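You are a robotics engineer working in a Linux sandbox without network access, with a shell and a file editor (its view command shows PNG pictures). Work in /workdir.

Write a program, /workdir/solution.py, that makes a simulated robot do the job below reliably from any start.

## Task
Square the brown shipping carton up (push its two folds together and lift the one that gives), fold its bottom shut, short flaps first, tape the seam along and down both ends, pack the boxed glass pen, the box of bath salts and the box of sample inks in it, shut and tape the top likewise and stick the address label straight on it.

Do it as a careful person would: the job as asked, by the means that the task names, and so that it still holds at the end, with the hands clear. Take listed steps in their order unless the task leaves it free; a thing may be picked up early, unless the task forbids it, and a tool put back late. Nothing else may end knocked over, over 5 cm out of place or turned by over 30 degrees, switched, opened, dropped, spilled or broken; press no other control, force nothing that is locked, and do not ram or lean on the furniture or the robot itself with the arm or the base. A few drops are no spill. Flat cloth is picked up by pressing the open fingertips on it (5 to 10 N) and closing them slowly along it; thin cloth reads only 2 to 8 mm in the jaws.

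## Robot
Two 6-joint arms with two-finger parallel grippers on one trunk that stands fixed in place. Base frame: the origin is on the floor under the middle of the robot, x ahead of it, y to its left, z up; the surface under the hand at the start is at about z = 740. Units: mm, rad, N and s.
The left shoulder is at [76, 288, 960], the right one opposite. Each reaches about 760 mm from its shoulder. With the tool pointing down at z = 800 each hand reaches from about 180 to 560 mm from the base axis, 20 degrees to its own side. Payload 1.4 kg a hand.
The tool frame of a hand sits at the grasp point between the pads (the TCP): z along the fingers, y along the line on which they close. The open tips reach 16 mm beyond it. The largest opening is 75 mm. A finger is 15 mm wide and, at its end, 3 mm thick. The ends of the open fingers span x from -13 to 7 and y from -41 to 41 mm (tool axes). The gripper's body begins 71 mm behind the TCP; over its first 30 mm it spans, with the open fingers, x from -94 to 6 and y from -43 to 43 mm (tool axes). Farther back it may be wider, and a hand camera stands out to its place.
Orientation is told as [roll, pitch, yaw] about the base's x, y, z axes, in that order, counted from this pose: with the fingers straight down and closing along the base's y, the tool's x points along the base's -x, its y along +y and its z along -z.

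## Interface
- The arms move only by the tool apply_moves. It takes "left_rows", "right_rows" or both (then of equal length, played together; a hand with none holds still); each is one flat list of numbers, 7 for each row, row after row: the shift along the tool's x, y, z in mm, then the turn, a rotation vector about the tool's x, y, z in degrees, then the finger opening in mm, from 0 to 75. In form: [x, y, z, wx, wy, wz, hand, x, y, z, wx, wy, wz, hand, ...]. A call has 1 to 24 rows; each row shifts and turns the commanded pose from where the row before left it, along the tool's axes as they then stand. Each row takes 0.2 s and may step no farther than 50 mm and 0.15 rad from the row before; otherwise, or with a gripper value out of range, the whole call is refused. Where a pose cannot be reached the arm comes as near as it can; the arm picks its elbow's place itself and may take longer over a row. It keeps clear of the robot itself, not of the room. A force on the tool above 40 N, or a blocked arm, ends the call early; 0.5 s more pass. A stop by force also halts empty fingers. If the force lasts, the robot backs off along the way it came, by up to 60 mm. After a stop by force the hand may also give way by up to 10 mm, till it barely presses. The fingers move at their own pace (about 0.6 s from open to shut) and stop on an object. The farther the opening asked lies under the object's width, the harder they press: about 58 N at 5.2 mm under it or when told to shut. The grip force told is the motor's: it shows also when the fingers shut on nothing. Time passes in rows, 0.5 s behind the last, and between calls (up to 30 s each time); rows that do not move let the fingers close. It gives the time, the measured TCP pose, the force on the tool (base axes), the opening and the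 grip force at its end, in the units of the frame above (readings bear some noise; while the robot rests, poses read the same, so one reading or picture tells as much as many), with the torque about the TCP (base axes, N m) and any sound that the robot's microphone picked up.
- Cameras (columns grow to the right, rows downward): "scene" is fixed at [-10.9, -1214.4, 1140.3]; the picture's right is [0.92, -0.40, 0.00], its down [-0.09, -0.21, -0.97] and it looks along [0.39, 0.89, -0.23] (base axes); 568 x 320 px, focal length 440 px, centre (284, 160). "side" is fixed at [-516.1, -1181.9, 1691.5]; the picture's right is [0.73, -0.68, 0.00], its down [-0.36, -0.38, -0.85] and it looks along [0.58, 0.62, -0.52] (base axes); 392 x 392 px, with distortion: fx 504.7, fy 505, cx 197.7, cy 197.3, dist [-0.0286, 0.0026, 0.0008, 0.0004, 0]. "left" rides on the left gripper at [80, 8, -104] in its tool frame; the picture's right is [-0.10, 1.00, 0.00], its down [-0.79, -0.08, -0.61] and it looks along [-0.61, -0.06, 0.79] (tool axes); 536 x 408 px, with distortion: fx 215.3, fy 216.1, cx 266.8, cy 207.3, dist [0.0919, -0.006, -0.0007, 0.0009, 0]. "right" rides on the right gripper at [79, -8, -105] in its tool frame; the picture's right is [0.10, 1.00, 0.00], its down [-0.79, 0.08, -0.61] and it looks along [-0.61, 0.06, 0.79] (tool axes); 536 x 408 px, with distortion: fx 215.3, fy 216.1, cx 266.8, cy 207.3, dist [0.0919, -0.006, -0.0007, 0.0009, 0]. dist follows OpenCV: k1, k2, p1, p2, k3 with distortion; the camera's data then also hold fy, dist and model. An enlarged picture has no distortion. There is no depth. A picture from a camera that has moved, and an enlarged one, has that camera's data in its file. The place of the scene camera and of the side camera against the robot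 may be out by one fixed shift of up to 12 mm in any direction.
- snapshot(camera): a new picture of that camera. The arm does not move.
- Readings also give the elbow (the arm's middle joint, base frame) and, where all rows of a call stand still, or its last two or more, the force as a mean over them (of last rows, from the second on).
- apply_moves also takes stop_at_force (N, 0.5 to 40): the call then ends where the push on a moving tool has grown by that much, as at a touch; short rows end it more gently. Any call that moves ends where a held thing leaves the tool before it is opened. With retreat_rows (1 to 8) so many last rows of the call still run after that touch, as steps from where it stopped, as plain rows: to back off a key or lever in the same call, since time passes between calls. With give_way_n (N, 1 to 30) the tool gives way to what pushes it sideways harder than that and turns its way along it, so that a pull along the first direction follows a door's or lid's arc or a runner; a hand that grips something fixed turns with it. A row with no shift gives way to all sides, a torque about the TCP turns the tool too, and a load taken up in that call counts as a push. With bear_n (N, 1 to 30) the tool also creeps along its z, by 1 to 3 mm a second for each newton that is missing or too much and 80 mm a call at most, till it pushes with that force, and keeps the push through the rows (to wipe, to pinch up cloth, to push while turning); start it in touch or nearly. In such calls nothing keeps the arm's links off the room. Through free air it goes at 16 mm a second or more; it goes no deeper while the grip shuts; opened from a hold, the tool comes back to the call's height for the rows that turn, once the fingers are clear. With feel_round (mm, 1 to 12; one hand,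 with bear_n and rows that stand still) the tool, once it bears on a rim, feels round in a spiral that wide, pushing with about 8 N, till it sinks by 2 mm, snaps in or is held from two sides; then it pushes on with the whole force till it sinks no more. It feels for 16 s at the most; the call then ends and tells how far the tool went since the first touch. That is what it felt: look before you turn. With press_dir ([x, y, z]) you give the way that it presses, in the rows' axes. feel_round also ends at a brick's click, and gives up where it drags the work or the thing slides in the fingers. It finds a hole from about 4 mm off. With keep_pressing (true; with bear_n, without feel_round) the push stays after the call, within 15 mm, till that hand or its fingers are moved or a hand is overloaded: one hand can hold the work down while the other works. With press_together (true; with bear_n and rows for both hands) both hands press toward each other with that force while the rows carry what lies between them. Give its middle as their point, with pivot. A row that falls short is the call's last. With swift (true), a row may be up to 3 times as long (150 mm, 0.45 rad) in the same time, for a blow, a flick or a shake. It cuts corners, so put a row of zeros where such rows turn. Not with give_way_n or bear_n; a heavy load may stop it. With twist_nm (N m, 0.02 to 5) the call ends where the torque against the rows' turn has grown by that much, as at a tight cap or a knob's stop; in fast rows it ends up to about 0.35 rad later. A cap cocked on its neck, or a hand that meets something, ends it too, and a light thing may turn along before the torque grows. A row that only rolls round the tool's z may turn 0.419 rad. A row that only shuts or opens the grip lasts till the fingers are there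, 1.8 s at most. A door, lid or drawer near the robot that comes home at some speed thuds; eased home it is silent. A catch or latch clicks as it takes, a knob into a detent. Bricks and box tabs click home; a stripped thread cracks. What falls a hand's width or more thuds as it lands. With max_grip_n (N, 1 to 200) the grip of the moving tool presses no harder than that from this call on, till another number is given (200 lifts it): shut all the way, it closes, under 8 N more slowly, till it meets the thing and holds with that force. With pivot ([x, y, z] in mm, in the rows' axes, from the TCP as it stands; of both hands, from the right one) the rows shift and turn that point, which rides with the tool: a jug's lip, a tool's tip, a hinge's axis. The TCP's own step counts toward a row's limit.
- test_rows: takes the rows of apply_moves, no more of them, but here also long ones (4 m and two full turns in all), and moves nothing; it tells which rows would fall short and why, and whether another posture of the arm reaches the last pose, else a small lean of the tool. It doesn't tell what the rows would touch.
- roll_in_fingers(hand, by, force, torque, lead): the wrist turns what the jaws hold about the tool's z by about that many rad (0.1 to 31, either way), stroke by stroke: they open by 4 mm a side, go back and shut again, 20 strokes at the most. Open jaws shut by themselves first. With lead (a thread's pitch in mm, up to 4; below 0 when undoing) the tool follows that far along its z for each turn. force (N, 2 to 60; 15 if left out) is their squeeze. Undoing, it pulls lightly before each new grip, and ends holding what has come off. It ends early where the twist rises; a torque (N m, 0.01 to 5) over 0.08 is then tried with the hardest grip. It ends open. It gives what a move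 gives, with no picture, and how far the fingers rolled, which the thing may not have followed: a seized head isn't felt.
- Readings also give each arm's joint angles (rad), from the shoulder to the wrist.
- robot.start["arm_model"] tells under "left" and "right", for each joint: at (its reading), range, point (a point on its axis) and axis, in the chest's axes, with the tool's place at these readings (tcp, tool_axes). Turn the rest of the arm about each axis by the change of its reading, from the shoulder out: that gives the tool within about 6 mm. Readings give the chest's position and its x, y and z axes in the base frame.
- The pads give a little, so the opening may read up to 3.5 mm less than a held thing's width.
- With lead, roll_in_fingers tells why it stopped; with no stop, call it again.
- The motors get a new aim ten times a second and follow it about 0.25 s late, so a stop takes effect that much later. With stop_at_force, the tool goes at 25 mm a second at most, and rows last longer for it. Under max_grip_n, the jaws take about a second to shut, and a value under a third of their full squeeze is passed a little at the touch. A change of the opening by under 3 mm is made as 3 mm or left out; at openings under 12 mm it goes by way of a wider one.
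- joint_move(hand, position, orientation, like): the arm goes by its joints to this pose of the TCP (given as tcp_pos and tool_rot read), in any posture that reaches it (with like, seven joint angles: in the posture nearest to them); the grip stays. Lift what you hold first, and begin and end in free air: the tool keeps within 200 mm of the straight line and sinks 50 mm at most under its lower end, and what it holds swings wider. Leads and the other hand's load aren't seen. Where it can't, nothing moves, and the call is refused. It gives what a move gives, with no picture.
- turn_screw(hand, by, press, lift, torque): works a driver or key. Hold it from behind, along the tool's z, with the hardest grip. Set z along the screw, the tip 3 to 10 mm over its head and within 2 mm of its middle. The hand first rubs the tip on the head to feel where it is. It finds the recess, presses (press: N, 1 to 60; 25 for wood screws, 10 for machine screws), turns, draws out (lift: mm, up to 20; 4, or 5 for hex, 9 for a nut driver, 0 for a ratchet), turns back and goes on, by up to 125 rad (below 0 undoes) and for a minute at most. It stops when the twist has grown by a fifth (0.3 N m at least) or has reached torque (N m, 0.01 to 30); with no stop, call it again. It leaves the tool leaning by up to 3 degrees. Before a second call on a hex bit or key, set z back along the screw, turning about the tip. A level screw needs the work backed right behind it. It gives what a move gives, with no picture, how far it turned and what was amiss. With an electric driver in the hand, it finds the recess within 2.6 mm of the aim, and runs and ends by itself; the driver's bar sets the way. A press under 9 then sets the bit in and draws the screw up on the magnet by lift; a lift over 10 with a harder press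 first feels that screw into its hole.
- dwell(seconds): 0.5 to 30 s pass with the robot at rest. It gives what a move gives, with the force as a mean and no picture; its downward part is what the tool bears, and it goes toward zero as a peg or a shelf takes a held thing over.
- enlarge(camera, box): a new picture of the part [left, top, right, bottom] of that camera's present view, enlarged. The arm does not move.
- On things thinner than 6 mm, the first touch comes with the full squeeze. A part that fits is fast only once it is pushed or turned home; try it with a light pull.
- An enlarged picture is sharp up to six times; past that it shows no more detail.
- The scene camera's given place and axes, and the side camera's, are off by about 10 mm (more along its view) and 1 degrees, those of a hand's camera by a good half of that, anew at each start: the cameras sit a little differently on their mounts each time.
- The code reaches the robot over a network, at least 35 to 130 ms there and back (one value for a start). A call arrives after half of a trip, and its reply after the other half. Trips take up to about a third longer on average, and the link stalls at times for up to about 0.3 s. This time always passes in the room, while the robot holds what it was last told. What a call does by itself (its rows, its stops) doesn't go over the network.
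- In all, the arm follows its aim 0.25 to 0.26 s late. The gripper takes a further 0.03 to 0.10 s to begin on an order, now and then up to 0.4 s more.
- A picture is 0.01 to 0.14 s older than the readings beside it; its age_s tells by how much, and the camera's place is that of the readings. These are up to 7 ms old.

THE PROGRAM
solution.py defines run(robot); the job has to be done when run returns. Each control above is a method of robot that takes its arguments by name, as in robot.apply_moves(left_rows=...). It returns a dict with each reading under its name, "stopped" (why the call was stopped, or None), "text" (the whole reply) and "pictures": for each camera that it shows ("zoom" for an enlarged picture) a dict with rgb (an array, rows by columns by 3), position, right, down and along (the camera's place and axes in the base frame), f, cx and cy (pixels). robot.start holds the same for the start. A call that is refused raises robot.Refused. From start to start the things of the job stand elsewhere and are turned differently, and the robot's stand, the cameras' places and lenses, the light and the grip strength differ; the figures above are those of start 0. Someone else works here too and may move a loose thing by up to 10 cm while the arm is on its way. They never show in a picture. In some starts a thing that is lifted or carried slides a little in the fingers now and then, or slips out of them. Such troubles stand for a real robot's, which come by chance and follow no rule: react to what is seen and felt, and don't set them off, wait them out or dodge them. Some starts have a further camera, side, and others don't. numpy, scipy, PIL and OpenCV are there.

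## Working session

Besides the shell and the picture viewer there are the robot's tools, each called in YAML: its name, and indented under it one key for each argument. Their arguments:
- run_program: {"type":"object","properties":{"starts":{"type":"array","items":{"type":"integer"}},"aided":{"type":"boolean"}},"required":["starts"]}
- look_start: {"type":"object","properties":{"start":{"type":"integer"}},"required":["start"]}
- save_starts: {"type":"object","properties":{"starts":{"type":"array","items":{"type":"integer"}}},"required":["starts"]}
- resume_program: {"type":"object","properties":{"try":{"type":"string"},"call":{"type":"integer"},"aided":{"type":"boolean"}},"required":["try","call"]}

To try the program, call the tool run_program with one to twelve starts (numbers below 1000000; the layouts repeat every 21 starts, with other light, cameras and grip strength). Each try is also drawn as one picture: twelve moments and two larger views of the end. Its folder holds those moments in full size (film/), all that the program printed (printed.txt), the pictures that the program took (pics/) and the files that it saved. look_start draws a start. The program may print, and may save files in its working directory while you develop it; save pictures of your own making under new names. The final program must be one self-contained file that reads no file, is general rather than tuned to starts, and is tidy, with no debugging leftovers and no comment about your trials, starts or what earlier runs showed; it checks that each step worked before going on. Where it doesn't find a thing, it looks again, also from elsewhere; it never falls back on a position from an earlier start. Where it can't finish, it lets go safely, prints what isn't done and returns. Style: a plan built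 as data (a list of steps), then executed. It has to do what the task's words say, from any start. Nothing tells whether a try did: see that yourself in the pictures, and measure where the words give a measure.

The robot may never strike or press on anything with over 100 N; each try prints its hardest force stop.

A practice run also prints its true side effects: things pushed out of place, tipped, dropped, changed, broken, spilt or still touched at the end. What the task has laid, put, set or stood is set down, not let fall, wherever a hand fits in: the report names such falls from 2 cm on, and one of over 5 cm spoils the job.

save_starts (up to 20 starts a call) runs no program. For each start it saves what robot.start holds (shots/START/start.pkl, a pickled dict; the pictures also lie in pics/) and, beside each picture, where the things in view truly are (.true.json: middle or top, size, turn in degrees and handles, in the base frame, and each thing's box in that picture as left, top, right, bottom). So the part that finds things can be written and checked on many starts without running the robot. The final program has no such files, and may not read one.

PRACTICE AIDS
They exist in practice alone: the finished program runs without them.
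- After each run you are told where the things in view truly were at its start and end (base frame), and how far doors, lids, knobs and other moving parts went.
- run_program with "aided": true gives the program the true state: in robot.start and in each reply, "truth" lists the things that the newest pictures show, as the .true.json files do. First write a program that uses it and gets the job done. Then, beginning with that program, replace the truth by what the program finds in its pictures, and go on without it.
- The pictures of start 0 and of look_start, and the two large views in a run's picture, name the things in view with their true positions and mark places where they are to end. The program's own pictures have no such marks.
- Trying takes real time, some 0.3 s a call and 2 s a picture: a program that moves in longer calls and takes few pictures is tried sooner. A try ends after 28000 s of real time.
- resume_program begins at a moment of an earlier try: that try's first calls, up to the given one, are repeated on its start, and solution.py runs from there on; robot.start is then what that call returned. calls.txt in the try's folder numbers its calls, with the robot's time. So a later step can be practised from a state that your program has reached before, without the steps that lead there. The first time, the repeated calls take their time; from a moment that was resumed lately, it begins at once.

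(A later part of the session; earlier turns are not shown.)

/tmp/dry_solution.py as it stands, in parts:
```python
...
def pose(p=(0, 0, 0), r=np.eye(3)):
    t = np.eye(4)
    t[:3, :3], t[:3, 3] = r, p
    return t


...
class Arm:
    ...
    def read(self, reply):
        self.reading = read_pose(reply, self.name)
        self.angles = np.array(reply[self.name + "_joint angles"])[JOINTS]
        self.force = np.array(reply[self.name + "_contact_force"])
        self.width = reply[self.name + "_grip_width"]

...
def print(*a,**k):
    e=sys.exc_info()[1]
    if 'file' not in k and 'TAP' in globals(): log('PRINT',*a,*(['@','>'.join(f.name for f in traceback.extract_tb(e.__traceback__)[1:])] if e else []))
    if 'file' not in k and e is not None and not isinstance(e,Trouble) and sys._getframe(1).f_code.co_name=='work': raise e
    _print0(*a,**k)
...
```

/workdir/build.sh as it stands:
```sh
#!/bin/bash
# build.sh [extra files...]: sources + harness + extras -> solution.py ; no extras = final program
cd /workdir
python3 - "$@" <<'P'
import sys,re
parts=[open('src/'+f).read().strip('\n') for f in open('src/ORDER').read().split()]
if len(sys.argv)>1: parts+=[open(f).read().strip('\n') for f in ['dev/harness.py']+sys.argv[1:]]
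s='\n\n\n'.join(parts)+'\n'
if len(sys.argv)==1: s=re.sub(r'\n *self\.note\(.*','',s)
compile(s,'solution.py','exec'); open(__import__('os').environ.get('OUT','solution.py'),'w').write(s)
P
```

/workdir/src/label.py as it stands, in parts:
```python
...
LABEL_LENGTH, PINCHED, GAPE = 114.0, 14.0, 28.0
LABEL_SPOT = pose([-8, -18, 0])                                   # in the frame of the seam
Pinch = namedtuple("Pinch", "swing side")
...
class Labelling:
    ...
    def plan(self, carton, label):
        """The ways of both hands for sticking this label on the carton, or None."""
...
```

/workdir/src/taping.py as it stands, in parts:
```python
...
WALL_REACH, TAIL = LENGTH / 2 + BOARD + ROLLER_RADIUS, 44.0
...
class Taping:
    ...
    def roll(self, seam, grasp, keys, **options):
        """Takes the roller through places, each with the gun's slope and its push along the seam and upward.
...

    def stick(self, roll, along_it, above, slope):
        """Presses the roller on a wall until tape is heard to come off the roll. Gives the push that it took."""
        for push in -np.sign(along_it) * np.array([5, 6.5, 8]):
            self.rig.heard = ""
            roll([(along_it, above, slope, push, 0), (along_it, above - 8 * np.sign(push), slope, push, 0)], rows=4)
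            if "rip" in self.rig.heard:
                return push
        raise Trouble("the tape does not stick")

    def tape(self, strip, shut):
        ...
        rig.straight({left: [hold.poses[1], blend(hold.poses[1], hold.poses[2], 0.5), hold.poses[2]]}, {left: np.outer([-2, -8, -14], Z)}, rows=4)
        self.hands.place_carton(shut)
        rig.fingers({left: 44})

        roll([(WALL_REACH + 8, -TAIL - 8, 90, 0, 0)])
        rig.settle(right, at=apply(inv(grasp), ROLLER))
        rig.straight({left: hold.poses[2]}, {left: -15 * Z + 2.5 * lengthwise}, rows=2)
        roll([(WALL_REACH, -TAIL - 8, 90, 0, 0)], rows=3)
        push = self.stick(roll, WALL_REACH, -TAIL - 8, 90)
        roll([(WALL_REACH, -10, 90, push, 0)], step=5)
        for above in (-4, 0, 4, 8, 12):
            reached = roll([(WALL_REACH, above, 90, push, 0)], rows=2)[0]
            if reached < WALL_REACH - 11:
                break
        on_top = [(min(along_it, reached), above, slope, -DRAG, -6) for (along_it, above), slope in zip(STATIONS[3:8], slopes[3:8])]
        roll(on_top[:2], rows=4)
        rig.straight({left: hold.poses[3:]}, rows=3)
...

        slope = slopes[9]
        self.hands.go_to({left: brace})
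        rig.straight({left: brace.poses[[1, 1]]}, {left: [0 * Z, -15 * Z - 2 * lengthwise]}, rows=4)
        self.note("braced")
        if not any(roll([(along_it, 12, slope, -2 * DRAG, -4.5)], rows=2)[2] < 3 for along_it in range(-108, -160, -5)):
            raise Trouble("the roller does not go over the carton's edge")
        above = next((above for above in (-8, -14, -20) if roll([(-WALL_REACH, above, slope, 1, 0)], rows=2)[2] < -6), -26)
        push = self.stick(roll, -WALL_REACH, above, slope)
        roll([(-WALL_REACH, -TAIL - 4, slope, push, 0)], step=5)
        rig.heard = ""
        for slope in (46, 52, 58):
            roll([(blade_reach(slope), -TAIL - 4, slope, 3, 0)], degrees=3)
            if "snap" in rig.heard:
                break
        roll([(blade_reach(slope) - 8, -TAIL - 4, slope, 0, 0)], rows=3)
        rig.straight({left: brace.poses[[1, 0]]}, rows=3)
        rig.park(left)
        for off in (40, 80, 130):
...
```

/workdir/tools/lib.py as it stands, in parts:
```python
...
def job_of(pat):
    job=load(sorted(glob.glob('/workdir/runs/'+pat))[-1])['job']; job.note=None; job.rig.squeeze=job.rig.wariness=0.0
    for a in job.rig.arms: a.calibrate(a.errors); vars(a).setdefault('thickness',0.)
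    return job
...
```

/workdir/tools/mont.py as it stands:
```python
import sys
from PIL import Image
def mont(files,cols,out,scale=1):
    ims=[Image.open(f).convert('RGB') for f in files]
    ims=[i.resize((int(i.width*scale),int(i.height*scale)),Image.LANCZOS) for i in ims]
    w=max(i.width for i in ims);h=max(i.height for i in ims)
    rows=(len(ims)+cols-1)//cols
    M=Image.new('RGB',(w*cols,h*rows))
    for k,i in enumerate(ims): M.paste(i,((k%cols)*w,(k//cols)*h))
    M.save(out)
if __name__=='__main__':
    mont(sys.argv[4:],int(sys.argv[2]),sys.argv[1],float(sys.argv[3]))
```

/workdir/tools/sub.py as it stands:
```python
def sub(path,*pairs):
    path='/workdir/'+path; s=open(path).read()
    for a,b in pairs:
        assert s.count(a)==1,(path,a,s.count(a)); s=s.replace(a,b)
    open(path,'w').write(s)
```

```bash
cd /workdir; cat src/sight.py; awk '$1>=432 && $1<=500' runs/086_start56/log.txt | cut -c1-200
```

```text
# ----------------------------------------------------------------------------------------------------------------------
# Finding things in pictures
# ----------------------------------------------------------------------------------------------------------------------

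TABLE_SIZE = np.array([700.0, 1300])
AREAS = [("left", (250, 550), (-50, 420)), ("left", (450, 780), (-120, 380)), ("right", (250, 600), (-780, -420)),
         ("right", (450, 800), (-780, -250)), ("right", (250, 700), (-450, 0))]


def steps_across(picture, image, frames, length):
    """For each frame, by how much an image of the table grows across a line along the frame's y, summed along that line."""
    points = frames[:, None] @ np.array([[side, y, 0, 1] for side in (-7, 7) for y in np.linspace(0, length, 60)])[..., None]
    points = points[..., :3, 0].reshape(len(frames), 2, -1, 3)
    steps = np.diff(sample(cv2.blur(image, (3, 3)), picture.pixels(points)), axis=1)[:, 0]
    return (np.clip(steps, -0.1, 0.1) * picture.shows(points).all(axis=1)).sum(axis=1)


def find_table(pictures, nearest):
    """The frame at the near right corner of the table, on which something lies at this distance ahead."""
    fronts = np.array([flat(x, -250, yaw) @ pose(-650 * Y) for x in np.arange(120, nearest + 25, 4) for yaw in np.arange(-4, 4.1, 0.8)])
    front = fronts[sum(steps_across(picture, picture.like("grey") / 4, fronts, 1200) for picture in pictures).argmax()]
    corners = np.array([front @ pose(Y * y) for y in np.arange(-160, 161, 5)])
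    sides = sum(np.abs(steps_across(picture, channel, corners @ flat(0, y, -90, 0), 600)) for picture in pictures
                for channel in np.moveaxis(np.log(picture.colour), -1, 0) for y in (0, TABLE_SIZE[1]))
    return corners[sides.argmax()]


def board_face(frame):
    return [Box(frame @ pose(r=rot(Y, 28)), [0, -210, 0], [3, 210, 300])]


def find_board(pictures, table):
    """The frame in the middle of the foot of the board with the instructions, or None."""
    frames = [nudged(table, [450, TABLE_SIZE[1] / 2, yaw]) for yaw in (-6, 0, 6)]
    frame = sweep(pictures[::2], "white", board_face, frames, 180, 15)
    fit = fit_outline(pictures, "white", lambda x: board_face(nudged(frame, x)), [15, 15, 5], searches=(12, 6, 3))
    return nudged(frame, fit.x) if fit.share > 0.5 and fit.count > 100 else None


def room_boxes(table, board):
    """The board with its stand, and the wall beyond the table's left edge."""
    return [Box(board @ pose(r=rot(Y, 28)), [-6, -218, -20], [40, 218, 310]), Box(board, [90, -218, 0], [300, 218, 200]),
            Box(table, [-600, TABLE_SIZE[1] + 70, -700], [900, 1700, 1300])]


def best_views(pictures, points, count=2):
    """The pictures that show most of these points from nearest."""
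    def worth(picture):
        return picture.shows(points).mean() ** 2 / np.linalg.norm(points.mean(axis=0) - picture.frame[:3, 3])
    return [picture for picture in sorted(pictures, key=worth, reverse=True)[:count] if worth(picture) > 0]


def refined(thing, pictures, frame, others=()):
    """Where a thing lies that is expected within 15 mm of a frame, or None. It may seem a little raised, as the arms sag."""
    pictures = best_views(pictures, np.vstack([box.corners() for box in thing.marks(frame)[-2:]]))
    if not pictures:
        return None
    frame = sweep(pictures, thing.colour, thing.marks, [nudged(frame, [0, 0, yaw]) for yaw in (0, -5, 5, -10, 10)], 12, 4)
    fit = fit_outline(pictures, thing.colour, lambda x: thing.marks(frame @ twist(x)), [15, 15, 5, 1, 1, 10],
                      [*others, *thing.shades(frame)], (12, 9, 5, 3))
    sure = fit.share > 0.72 and fit.count > 20 and fit.spread[:2].max() < 6 and fit.spread[5] < 2.5
    return frame @ twist(fit.x * [1, 1, 1, 0, 0, 1]) if sure else None


def found_near(thing, pictures, frame, reach, others=()):
    """Where a thing lies that may be turned in any way, within so many mm of a frame, or None."""
    views = best_views(pictures, frame[:3, 3] + SIGNS * [reach, reach, 0], 3)
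    frame = sweep(views, thing.colour, thing.marks, [nudged(frame, [0, 0, yaw]) for yaw in thing.yaws], reach, 10)
    return refined(thing, pictures, frame, others)


def fit_grasp(picture, thing, grasp):
    """The grasp, near to this one, in which a hand's picture shows the thing that it holds; or None."""
    for _ in range(2):
        frame = picture.tool @ inv(grasp)
        fit = fit_outline([picture], thing.colour, lambda x: thing.marks(frame @ grasp @ twist(x) @ inv(grasp)),
                          [4, 1, 4, 0.5, 2.5, 0.5], thing.shades(frame), (7, 4, 3))
        grasp = grasp @ inv(twist(fit.x))
    return grasp if fit.share > 0.8 and fit.count > 12 else None


def patches(picture, colour, height, others):
    """The patches of a colour that may be things with their tops at this height, as their numbers of pixels and their middles."""
    mask = (picture.like(colour) > (0.85 if colour == "white" else 0.6)) & ~picture.hidden
    _, _, stats, middles = cv2.connectedComponentsWithStats(mask.astype(np.uint8))
    counts, middles, eye = stats[:, cv2.CC_STAT_AREA], picture.on_plane(np.nan_to_num(middles), height), picture.frame[:3, 3]
    areas = counts * (((middles - eye) @ picture.frame[:3, 2]) / picture.focal[0]) ** 2
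    good = (counts > 50) & (areas > 700) & (areas < 22000) & np.all([box.entry(eye, middles - eye) > 1.3 for box in others], axis=0)
    return list(zip(counts[good], middles[good]))


def varied(carton, x):
    """The carton shifted on the table, turned, sheared and with its flaps bent, by the numbers in x."""
    result = carton.copy(corner=carton.corner + x[3]).at(carton.site + x[:3])
    result.flaps = {flap: angle + by for (flap, angle), by in zip(carton.flaps.items(), x[4:])}
    return result


def fit_carton(pictures, carton, others):
    """Lays the carton's outline on pictures. Gives the carton and the fit."""
    loose = 4.0 if carton.corner > 8 else 0.1
    spread = [15, 15, 6, 2 * loose, *(loose if angle < 70 else 0.1 for angle in carton.flaps.values())]
    fit = fit_outline(pictures, "card", lambda x: varied(carton, x).boxes(), spread, others)
    return varied(carton, fit.x), fit


def flap_angle(pictures, carton, flap, expected):
    """The angle at which the free edges of a flap lie best on edges in the pictures, and whether they show well there."""
    angles, half = np.arange(-20, 111, 1.5), (WIDTH if flap[0] in SHORT_WALLS else LENGTH) / 2 - 3
    rim = [[x, 0, FLAP] for x in np.linspace(6 - half, half - 6, 14)] + [[x, 0, z] for x in (-half, half) for z in np.linspace(30, FLAP - 4, 7)]
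    points, onward = np.array([[apply(carton.flap(*flap, angle), rim + step) for angle in angles] for step in (0 * Z, np.repeat([X, Z], 14, axis=0))])
    others, scores = [box for name, box in carton.panels().items() if name != flap], 0
    for picture in pictures:
        eye, pixels = picture.frame[:3, 3], picture.pixels(points)
        shown = picture.shows(points) & ~np.any([box.entry(eye, points - eye) < 0.98 for box in others], axis=0)
        across = unit(picture.pixels(onward) - pixels)[..., None, ::-1] * [-1, 1]
        profiles = sample(cv2.GaussianBlur(picture.brightness, (0, 0), 0.7), pixels[..., None, :] + np.c_[-3:4] * across)
        scores += np.where(shown, np.minimum(np.abs(np.diff(profiles)).max(axis=-1) / 0.3, 1), 0.33).mean(axis=1) / len(pictures)
    best = (gaussian_filter1d(scores, 1) + 0.05 * np.exp(-((angles - expected) / 10) ** 2)).argmax()
    return angles[best], scores[best] > 0.42


class Sight:
    """Finds the things on the table, and the carton, with the hands' cameras."""

    def __init__(self, rig):
        self.rig, self.table = rig, None

    def on_table(self, points, margin=0.0):
        local = apply(inv(self.table), points)[..., :2]
        return ((local > margin) & (local < TABLE_SIZE - margin)).all(axis=-1)

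    def place(self, thing, frame):
        thing.frame = frame
        self.rig.obstacles[thing.name] = thing.boxes(frame)

    def scan(self, hand, xs, ys):
        """A picture of a part of the table."""
        points = np.array([[x, y, TABLE + 20] for x in np.linspace(*xs, 4) for y in np.linspace(*ys, 4)])
        return self.rig.watch(getattr(self.rig, hand), points, (280, 480), (45, 90))

    def spot(self, thing, pictures):
        """Searches pictures for a thing anywhere on the table. Gives its frame, or None."""
        found = [patch for picture in pictures for patch in patches(picture, thing.colour, TABLE + thing.size[2], self.rig.obstacles["room"])]
        tried = []
        for _, near in sorted(found, key=lambda patch: -patch[0]):
            if len(tried) < 5 and self.on_table(near, -30) and all(np.linalg.norm(near - place) > 50 for place in tried):
                tried.append(near)
                frame = found_near(thing, pictures, thing.lying(*near[:2], 0), max(0.35 * thing.size[0], 50), self.rig.besides(thing.name, "unseen"))
                if frame is not None:
                    return frame
        return None

    def search(self, thing, pictures=()):
        """Finds a thing in these pictures or else in new ones, first of the place where it was."""
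        areas = AREAS * 2
        if thing.frame is not None:
            x, y = thing.frame[:2, 3]
            areas = [("left" if y > -100 else "right", (x - 130, x + 130), (y - 130, y + 130))] * 2 + AREAS
        frame = self.spot(thing, pictures)
        if frame is None:
            frame = first((self.spot(thing, [self.scan(*area)]) for area in areas), f"the {thing.name} is not found")
        self.place(thing, frame)

    def relook(self, arm, thing):
        """Looks at a thing from where the hand is. Tells whether it lies where it was thought to."""
        before, pictures = thing.frame, [self.rig.look(arm)]
        frame = refined(thing, pictures, thing.lying(*before[:2, 3], heading(before[:, 0])), self.rig.besides(thing.name, "unseen"))
        if frame is None:
            self.search(thing, pictures)
        else:
            self.place(thing, frame)
        distance, angle = gap(before, thing.frame)
        return frame is not None and distance < 7 and angle < 5

    def inspect(self, arm, thing):
        """Looks at a thing from above."""
        self.rig.watch(arm, thing.marks(thing.frame)[0].corners(), (150, 230), (55, 85))
        self.relook(arm, thing)

    def grasp_of(self, arm, thing):
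        """How the hand's camera sees it hold a thing, or None."""
        picture, grasp = self.rig.look(arm), thing.grasp if thing.seen_grasp is None else thing.seen_grasp
        found = fit_grasp(picture, thing, grasp)
        if found is None and thing.seen_grasp is not None:
            frames = [picture.tool @ pose(r=rot(Y, angle)) @ inv(grasp) for angle in (0, -6, 6, -12, 12, -20, 20)]
            frame = sweep([picture], thing.colour, thing.marks, frames, 21, 3, picture.tool[:3, [0, 2]].T)
            found = fit_grasp(picture, thing, inv(frame) @ picture.tool)
        return found

    def carton_in(self, pictures, guesses):
        """The carton as these pictures show it, or None. It is taken to be much like one of the guesses."""
        others, best = self.rig.besides("carton"), (0.7, None)
        for reach, step, yaws in ((20, 5, range(-6, 7, 3)), (140, 14, range(-42, 43, 7))):
            for guess in guesses:
                frames = [guess.at(guess.site + [0, 0, yaw]).frame for yaw in yaws]
                frame = sweep(pictures, "card", lambda frame: guess.copy(frame).boxes(), frames, reach, step)
                carton, fit = fit_carton(pictures, guess.copy(frame), others)
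                if fit.count > 60 and fit.share > best[0]:
                    best = fit.share, carton
                if best[0] > 0.88:
                    break
            if best[1]:
                return best[1]
        return None

    def measure(self, guesses, flaps=()):
        """Finds the carton, and the angles of these flaps, in a picture of each hand's camera."""
        found = None
        for farther in (0, 50, 110):
            pictures = [self.rig.watch(arm, guesses[0].corners(), (290 + farther, 400 + farther), (40, 75)) for arm in self.rig.arms]
            carton = self.carton_in(pictures, guesses)
            if carton:
                found, sure = carton, {}
                for flap in flaps:
                    carton.flaps[flap], sure[flap] = flap_angle(pictures, carton, flap, guesses[0].flaps[flap])
                if all(sure.values()):
                    break
        return first([found], "the carton is not found")

    def taped(self, carton):
        """Whether tape, which is redder than the card, runs along the whole seam and down both ends."""
        seam = seam_of(carton)
        for arm in self.rig.arms:
            end = -arm.side * (LENGTH / 2 + BOARD)
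            stations = np.array([[x, 0, 0] for x in np.linspace(0, 0.92 * end, 6)] + [[end, 0, -z] for z in (12, 20, 28)])
            points = apply(seam, stations + np.multiply.outer([-7, 7, -48, 48], Y)[:, None])
            bearing, seen = heading(seam[:3, 0] * end), np.zeros(len(stations), bool)
            for elevations, swing in (((25, 48), 45), ((45, 62), 35), ((15, 35), 65), ((30, 70), 70)):
                picture = self.rig.watch(arm, points[:, 2:].reshape(-1, 3), (190, 330), elevations, (bearing - swing, bearing + swing))
                redness = sample(cv2.blur(picture.tint[..., 0], (3, 3)), picture.pixels(points))
                seen |= picture.shows(points).all(axis=0) & (redness[:2].min(axis=0) > redness[2:].mean(axis=0) + 0.045)
                if seen.all():
                    break
            if seen.sum() < len(seen) - 1:
                return False
        return True

    def inside(self, arm, thing, carton):
        """Whether a thing shows through the carton's opening."""
        picture, mouth = self.rig.look(arm), seam_of(carton)
        v, u = np.nonzero((picture.like(thing.colour) > 0.5) & ~picture.hidden)
        if len(u) < 150:
            return False
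        places = apply(inv(mouth), picture.on_plane(np.column_stack([u, v]), thing.frame[2, 3] + thing.size[2] / 2))
        return (np.abs(places[:, :2]) < [LENGTH / 2, WIDTH / 2]).all(axis=1).sum() > 150
440 828s   grasp0 pen [ 0.  -0.4  3.6] [-0.   0.1 -0.2] w 42.9 true-old [1.  0.9 1.7] 0
444 837s   grasp pen [ 0.  -0.2  0.7] [-0.   0.5  0.1] w 42.9 true-old [-1.1 -1.  -0.3] 0
450 843s   relook 1 pen [259.3 -37.6] 90 err [ 3.1 -1.   0.8] 0.2 tilt 0 
455 854s   relook 0 pen [254.9 -47.1] 90 err [10.5 -3.5  0.8] 0.8 tilt 0 BAD
460 858s   search pen [ 219.9 -118.2] 89 err [ 4.2  3.  -5. ] 0.2 tilt 0 
460 858s   relook 0 pen [ 219.9 -118.2] 89 err [ 4.2  3.  -5. ] 0.2 tilt 0 
460 858s PRINT pack the pen: the pen no longer lies as the grasp needs it @ pack>take>hover>first
470 873s   relook 0 pen [ 225.5 -125.2] 89 err [-2.7 -2.7 -1.2] 0.4 tilt 0 
479 887s   relook 1 pen [ 256.3 -124.5] 89 err [-0.8 -2.4 -2.4] 0.8 tilt 0 
485 897s   relook 1 pen [ 255.  -121.3] 88 err [ 2.3 -1.  -0.2] 0.7 tilt 0 
496 909s   grasp0 pen [-0.1 -0.8  2.5] [-0.  -0.2 -0.3] w 42.9 true-old [-2.1 -2.3  1.4] 0
499 912s   grasp pen [0.  0.1 0.4] [ 0.   0.1 -0.1] w 42.9 true-old [-2.8 -1.7  0.9] 0
```

```bash
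cd /workdir; for r in runs/08[2-6]_*; do grep -h "roller \[-\?130.5, .*, -\?\(6.5\|8.0\), 0.0\]" $r/log.txt | cut -c1-110 | sed "s|^|$(basename $r) |"; done | head -50
```

```text
084_start16 356 634s   . roller [-130.5, -16.0, 40.0, 6.5, 0.0] [-115.5, -1.2, 4.7] l[-2.4  3.5 -6.5] r[ 7.8 -7.9 17.2] | 
084_start16 357 636s   . roller [-130.5, -48.0, 40.0, 6.5, 0.0] [-120.0, 1.6, -34.7] l[-1.8  3.5 -6.5] r[ 6.1 -5.  11.2] |
084_start32 365 648s   . roller [-130.5, -16.0, 40.0, 6.5, 0.0] [-132.8, 1.3, -13.0] l[ 9.2 -0.5 -3.6] r[-1.8  0.7  3.8] |
084_start32 366 651s   . roller [-130.5, -16.0, 40.0, 8.0, 0.0] [-131.2, 0.8, -12.7] l[ 9.2 -0.5 -3.6] r[-1.2 -0.   3.5] |
085_start17 508 874s   . roller [-130.5, -16.0, 40.0, 6.5, 0.0] [-117.7, -8.9, -4.7] l[-0.7  3.7 -5.7] r[  3.5 -10.6   8.3
085_start17 509 876s   . roller [-130.5, -48.0, 40.0, 6.5, 0.0] [-117.7, -9.0, -37.8] l[-0.7  3.7 -5.7] r[  3.5 -10.6   7.
085_start19 430 746s   . roller [-130.5, -16.0, 40.0, 6.5, 0.0] [-86.5, -23.9, 9.7] l[-3.   4.8 -6.5] r[ 15.3 -27.7   9. ]
085_start19 431 749s   . roller [-130.5, -16.0, 40.0, 8.0, 0.0] [-75.9, -35.3, 10.4] l[-3.   4.8 -6.5] r[ 18.4 -36.3   4.2
085_start35 345 635s   . roller [-130.5, -16.0, 40.0, 6.5, 0.0] [-85.8, -26.5, 11.0] l[-5.8  3.8 -6.6] r[ 15.1 -28.6   9.9
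085_start35 346 637s   . roller [-130.5, -16.0, 40.0, 8.0, 0.0] [-76.2, -35.6, 11.5] l[-5.8  3.8 -6.6] r[ 18.  -35.9   5.4
085_start35 432 765s   . roller [-130.5, -16.0, 40.0, 6.5, 0.0] [-86.3, -23.4, 12.0] l[-4.1  3.3 -6.1] r[ 16.7 -26.5  10.9
085_start35 433 767s   . roller [-130.5, -16.0, 40.0, 8.0, 0.0] [-76.3, -34.4, 12.2] l[-4.2  3.3 -7.2] r[ 19.9 -34.9   6.3
085_start35 518 892s   . roller [-130.5, -16.0, 40.0, 6.5, 0.0] [-87.3, -23.3, 10.3] l[-3.9  5.  -6.3] r[ 16.6 -26.   10.1
085_start35 519 894s   . roller [-130.5, -16.0, 40.0, 8.0, 0.0] [-78.0, -33.1, 11.4] l[-3.9  5.  -6.3] r[ 19.  -33.5   6.5
086_start38 429 754s   . roller [-130.5, -16.0, 40.0, 6.5, 0.0] [-130.3, 3.3, -10.7] l[-0.3  4.8 -7.4] r[ 3.1 -0.2  7.1] |
086_start38 430 756s   . roller [-130.5, -16.0, 40.0, 8.0, 0.0] [-120.4, -3.0, -8.7] l[-0.3  4.8 -7.4] r[ 4.9 -5.2  4.1] |grep: runs/083_start2/log.txt: No such file or directory
grep: runs/083_start8/log.txt: No such file or directory
```

```bash
cd /workdir; python3 - <<'E'
exec(open('/workdir/tools/sub.py').read())
sub('src/taping.py',
('''    def stick(self, roll, along_it, above, slope):
        """Presses the roller on a wall until tape is heard to come off the roll. Gives the push that it took."""
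        for push in -np.sign(along_it) * np.array([5, 6.5, 8]):
            self.rig.heard = ""
            roll([(along_it, above, slope, push, 0), (along_it, above - 8 * np.sign(push), slope, push, 0)], rows=4)
''','''    def stick(self, roll):
        """Presses the roller on the right wall until tape is heard to come off the roll. Gives the push that it took."""
        for push in (-5, -6.5, -8):
            self.rig.heard = ""
            roll([(WALL_REACH, -TAIL - 8, 90, push, 0), (WALL_REACH, -TAIL, 90, push, 0)], rows=4)
'''),
("push = self.stick(roll, WALL_REACH, -TAIL - 8, 90)","push = self.stick(roll)"),
('''        push = self.stick(roll, -WALL_REACH, above, slope)
        roll([(-WALL_REACH, -TAIL - 4, slope, push, 0)], step=5)
''','''        roll([(-WALL_REACH, above - 3, slope, 5, 0), (-WALL_REACH, above - 10, slope, 5, 0)], rows=4)
        roll([(-WALL_REACH, -TAIL - 4, slope, 5, 0)], step=5)
'''))
E
ls runs | tr '\n' ' ' | cut -c1-1500; ls *.png look* 2>/dev/null
```

```text
002_start4 003_start8 004_start8 005_start4 006_start4 007_start4 008_start4 009_start4 010_start4 011_start4 012_start4 013_start4 014_start4 015_start4 016_start4 017_start4 018_start4 019_start4 020_start4 021_start4 022_start4 023_start4 024_start4 025_start4 026_start4 027_start4 028_start4 029_start4 030_start4 031_start4 032_start4 033_start4 034_start4 035_start4 036_start4 037_start4 038_start4 039_start4 040_start4 041_start4 042_start4 043_start4 044_start4 045_start4 046_start4 047_start4 048_start4 049_start4 050_start4 051_start4 052_start4 053_start4 054_start4 055_start4 056_start0 056_start15 056_start7 056_start9 057_start0 057_start1 057_start2 057_start3 057_start4 057_start5 058_start10 058_start11 058_start12 058_start5 058_start6 058_start7 058_start8 058_start9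 059_start0 059_start12 059_start9 060_start0 060_start3 060_start4 060_start5 061_start0 062_start0 062_start3 062_start4 062_start5 063_start3 064_start3 065_start3 066_start3 067_start3 068_start3 069_start3 070_start3 071_start3 072_start3 073_start3 074_start3 075_start3 076_start1 076_start5 076_start6 076_start7 077_start0 077_start5 077_start6 078_start6 079_start6 080_start6 081_start6 082_start1 082_start11 082_start2 082_start8 083_start2 083_start8 084_start13 084_start14 084_start15 084_start16 084_start22 084_start32 085_start17 085_start18 085_start19 085_start21 085_start35 085_start36 086_start24 086_start25 086_start38 086_start39 086_start40 086_start56 
```

```bash
cd /workdir; ls runs/*/pics/*zoom* | head -20; ls runs/054_start4/pics | head -30; ls runs/086_start39/film
```

```text
runs/002_start4/pics/001_zoom.json
runs/002_start4/pics/001_zoom.png
runs/002_start4/pics/002_zoom.json
runs/002_start4/pics/002_zoom.png
runs/002_start4/pics/003_zoom.json
runs/002_start4/pics/003_zoom.png
runs/002_start4/pics/004_zoom.json
runs/002_start4/pics/004_zoom.png
runs/002_start4/pics/005_zoom.json
runs/002_start4/pics/005_zoom.png
runs/002_start4/pics/006_zoom.json
runs/002_start4/pics/006_zoom.png
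runs/002_start4/pics/007_zoom.json
runs/002_start4/pics/007_zoom.png
runs/002_start4/pics/008_zoom.json
runs/002_start4/pics/008_zoom.png
runs/003_start8/pics/015_zoom.json
runs/003_start8/pics/015_zoom.png
runs/003_start8/pics/018_zoom.json
runs/003_start8/pics/018_zoom.png
782_zoom.json
782_zoom.png
790_zoom.json
790_zoom.png
793_zoom.json
793_zoom.png
795_zoom.json
795_zoom.png
797_zoom.json
797_zoom.png
799_zoom.json
799_zoom.png
801_zoom.json
801_zoom.png
00_0s.png
01_43s.png
02_91s.png
03_163s.png
04_235s.png
05_336s.png
06_517s.png
07_714s.png
08_936s.png
09_1099s.png
10_1284s.png
11_1451s.png
```

```bash
cd /workdir; python3 tools/mont.py /tmp/m.png 4 0.5 runs/002_start4/pics/00[1-8]_zoom.png runs/054_start4/pics/*zoom.png; python3 -c "
from PIL import Image; print(Image.open('/tmp/m.png').size)"
```

```text
(1136, 640)
```

View /tmp/m.png

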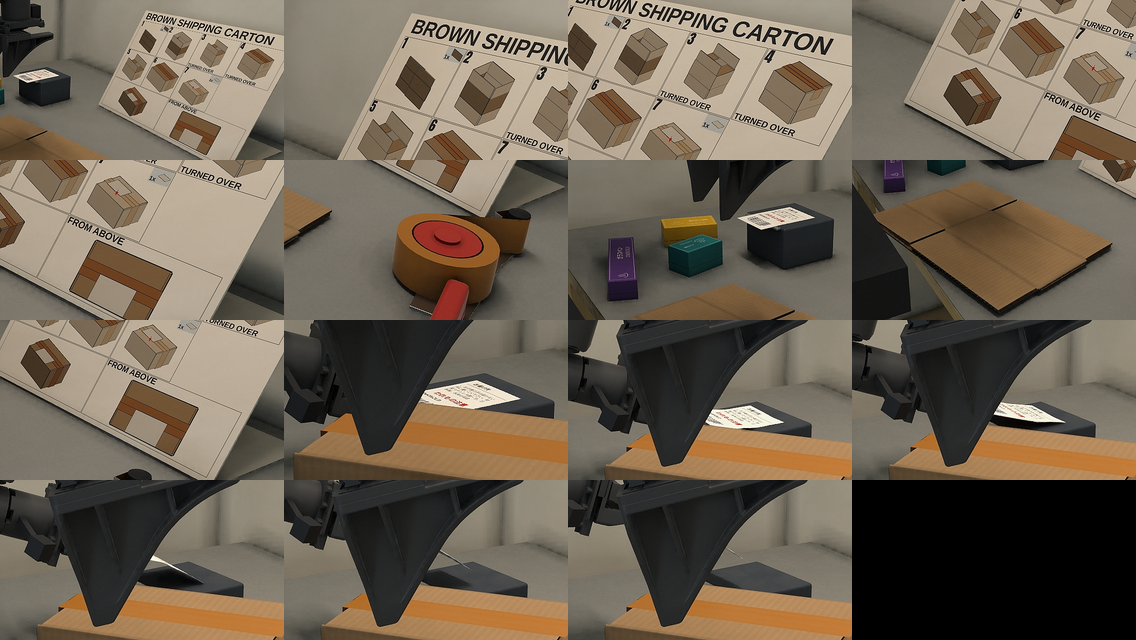

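```bash
cd /workdir; sed -i 's/^LABEL_SPOT = pose(\[-8, -18, 0\]) /LABEL_SPOT = pose([-3, -30, 0]) /' src/label.py; grep -n "^LABEL_SPOT" src/label.py; cat > /tmp/t1.py <<'E'
exec(open('/workdir/tools/lib.py').read())
for f in sorted(glob.glob('/workdir/runs/08[2-6]*/ck_*_s20.pkl')):
    job=job_of(f[14:]); out=[]
    for spot in ([-8,-18,0],[-3,-30,0],[-3,30,0]):
        LABEL_SPOT=pose(spot); p=job.labelling.plan(job.hands.carton,job.label.frame)
        out.append(p and round(sum(w.cost for w in p),1))
    print(f.split('/')[3],out)
E
python3 /tmp/t1.py
```

```text
6:LABEL_SPOT = pose([-3, -30, 0])                                   # in the frame of the seam
082_start1 [np.float64(8.7), np.float64(8.7), np.float64(8.1)]
082_start2 [np.float64(7.0), np.float64(6.9), np.float64(7.2)]
082_start8 [np.float64(4.6), np.float64(4.6), np.float64(4.7)]
084_start13 [np.float64(5.7), np.float64(5.5), np.float64(5.8)]
084_start16 [np.float64(4.9), np.float64(4.9), np.float64(5.1)]
084_start22 [np.float64(7.3), np.float64(7.3), np.float64(9.4)]
084_start32 [np.float64(6.0), np.float64(6.0), np.float64(6.2)]
085_start17 [None, None, None]
085_start21 [np.float64(16.8), np.float64(16.8), np.float64(17.8)]
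085_start36 [np.float64(15.3), np.float64(15.3), np.float64(15.6)]
086_start24 [np.float64(6.2), np.float64(6.2), np.float64(6.4)]
086_start25 [np.float64(8.7), np.float64(8.7), np.float64(8.8)]
086_start38 [None, None, None]
086_start39 [np.float64(6.2), np.float64(6.2), np.float64(6.4)]
086_start40 [np.float64(9.2), np.float64(9.2), np.float64(9.4)]
086_start56 [np.float64(8.1), np.float64(8.1), np.float64(8.3)]
```

```bash
cd /workdir; ./build.sh dev/aid.py
```

```text
(no output)
```

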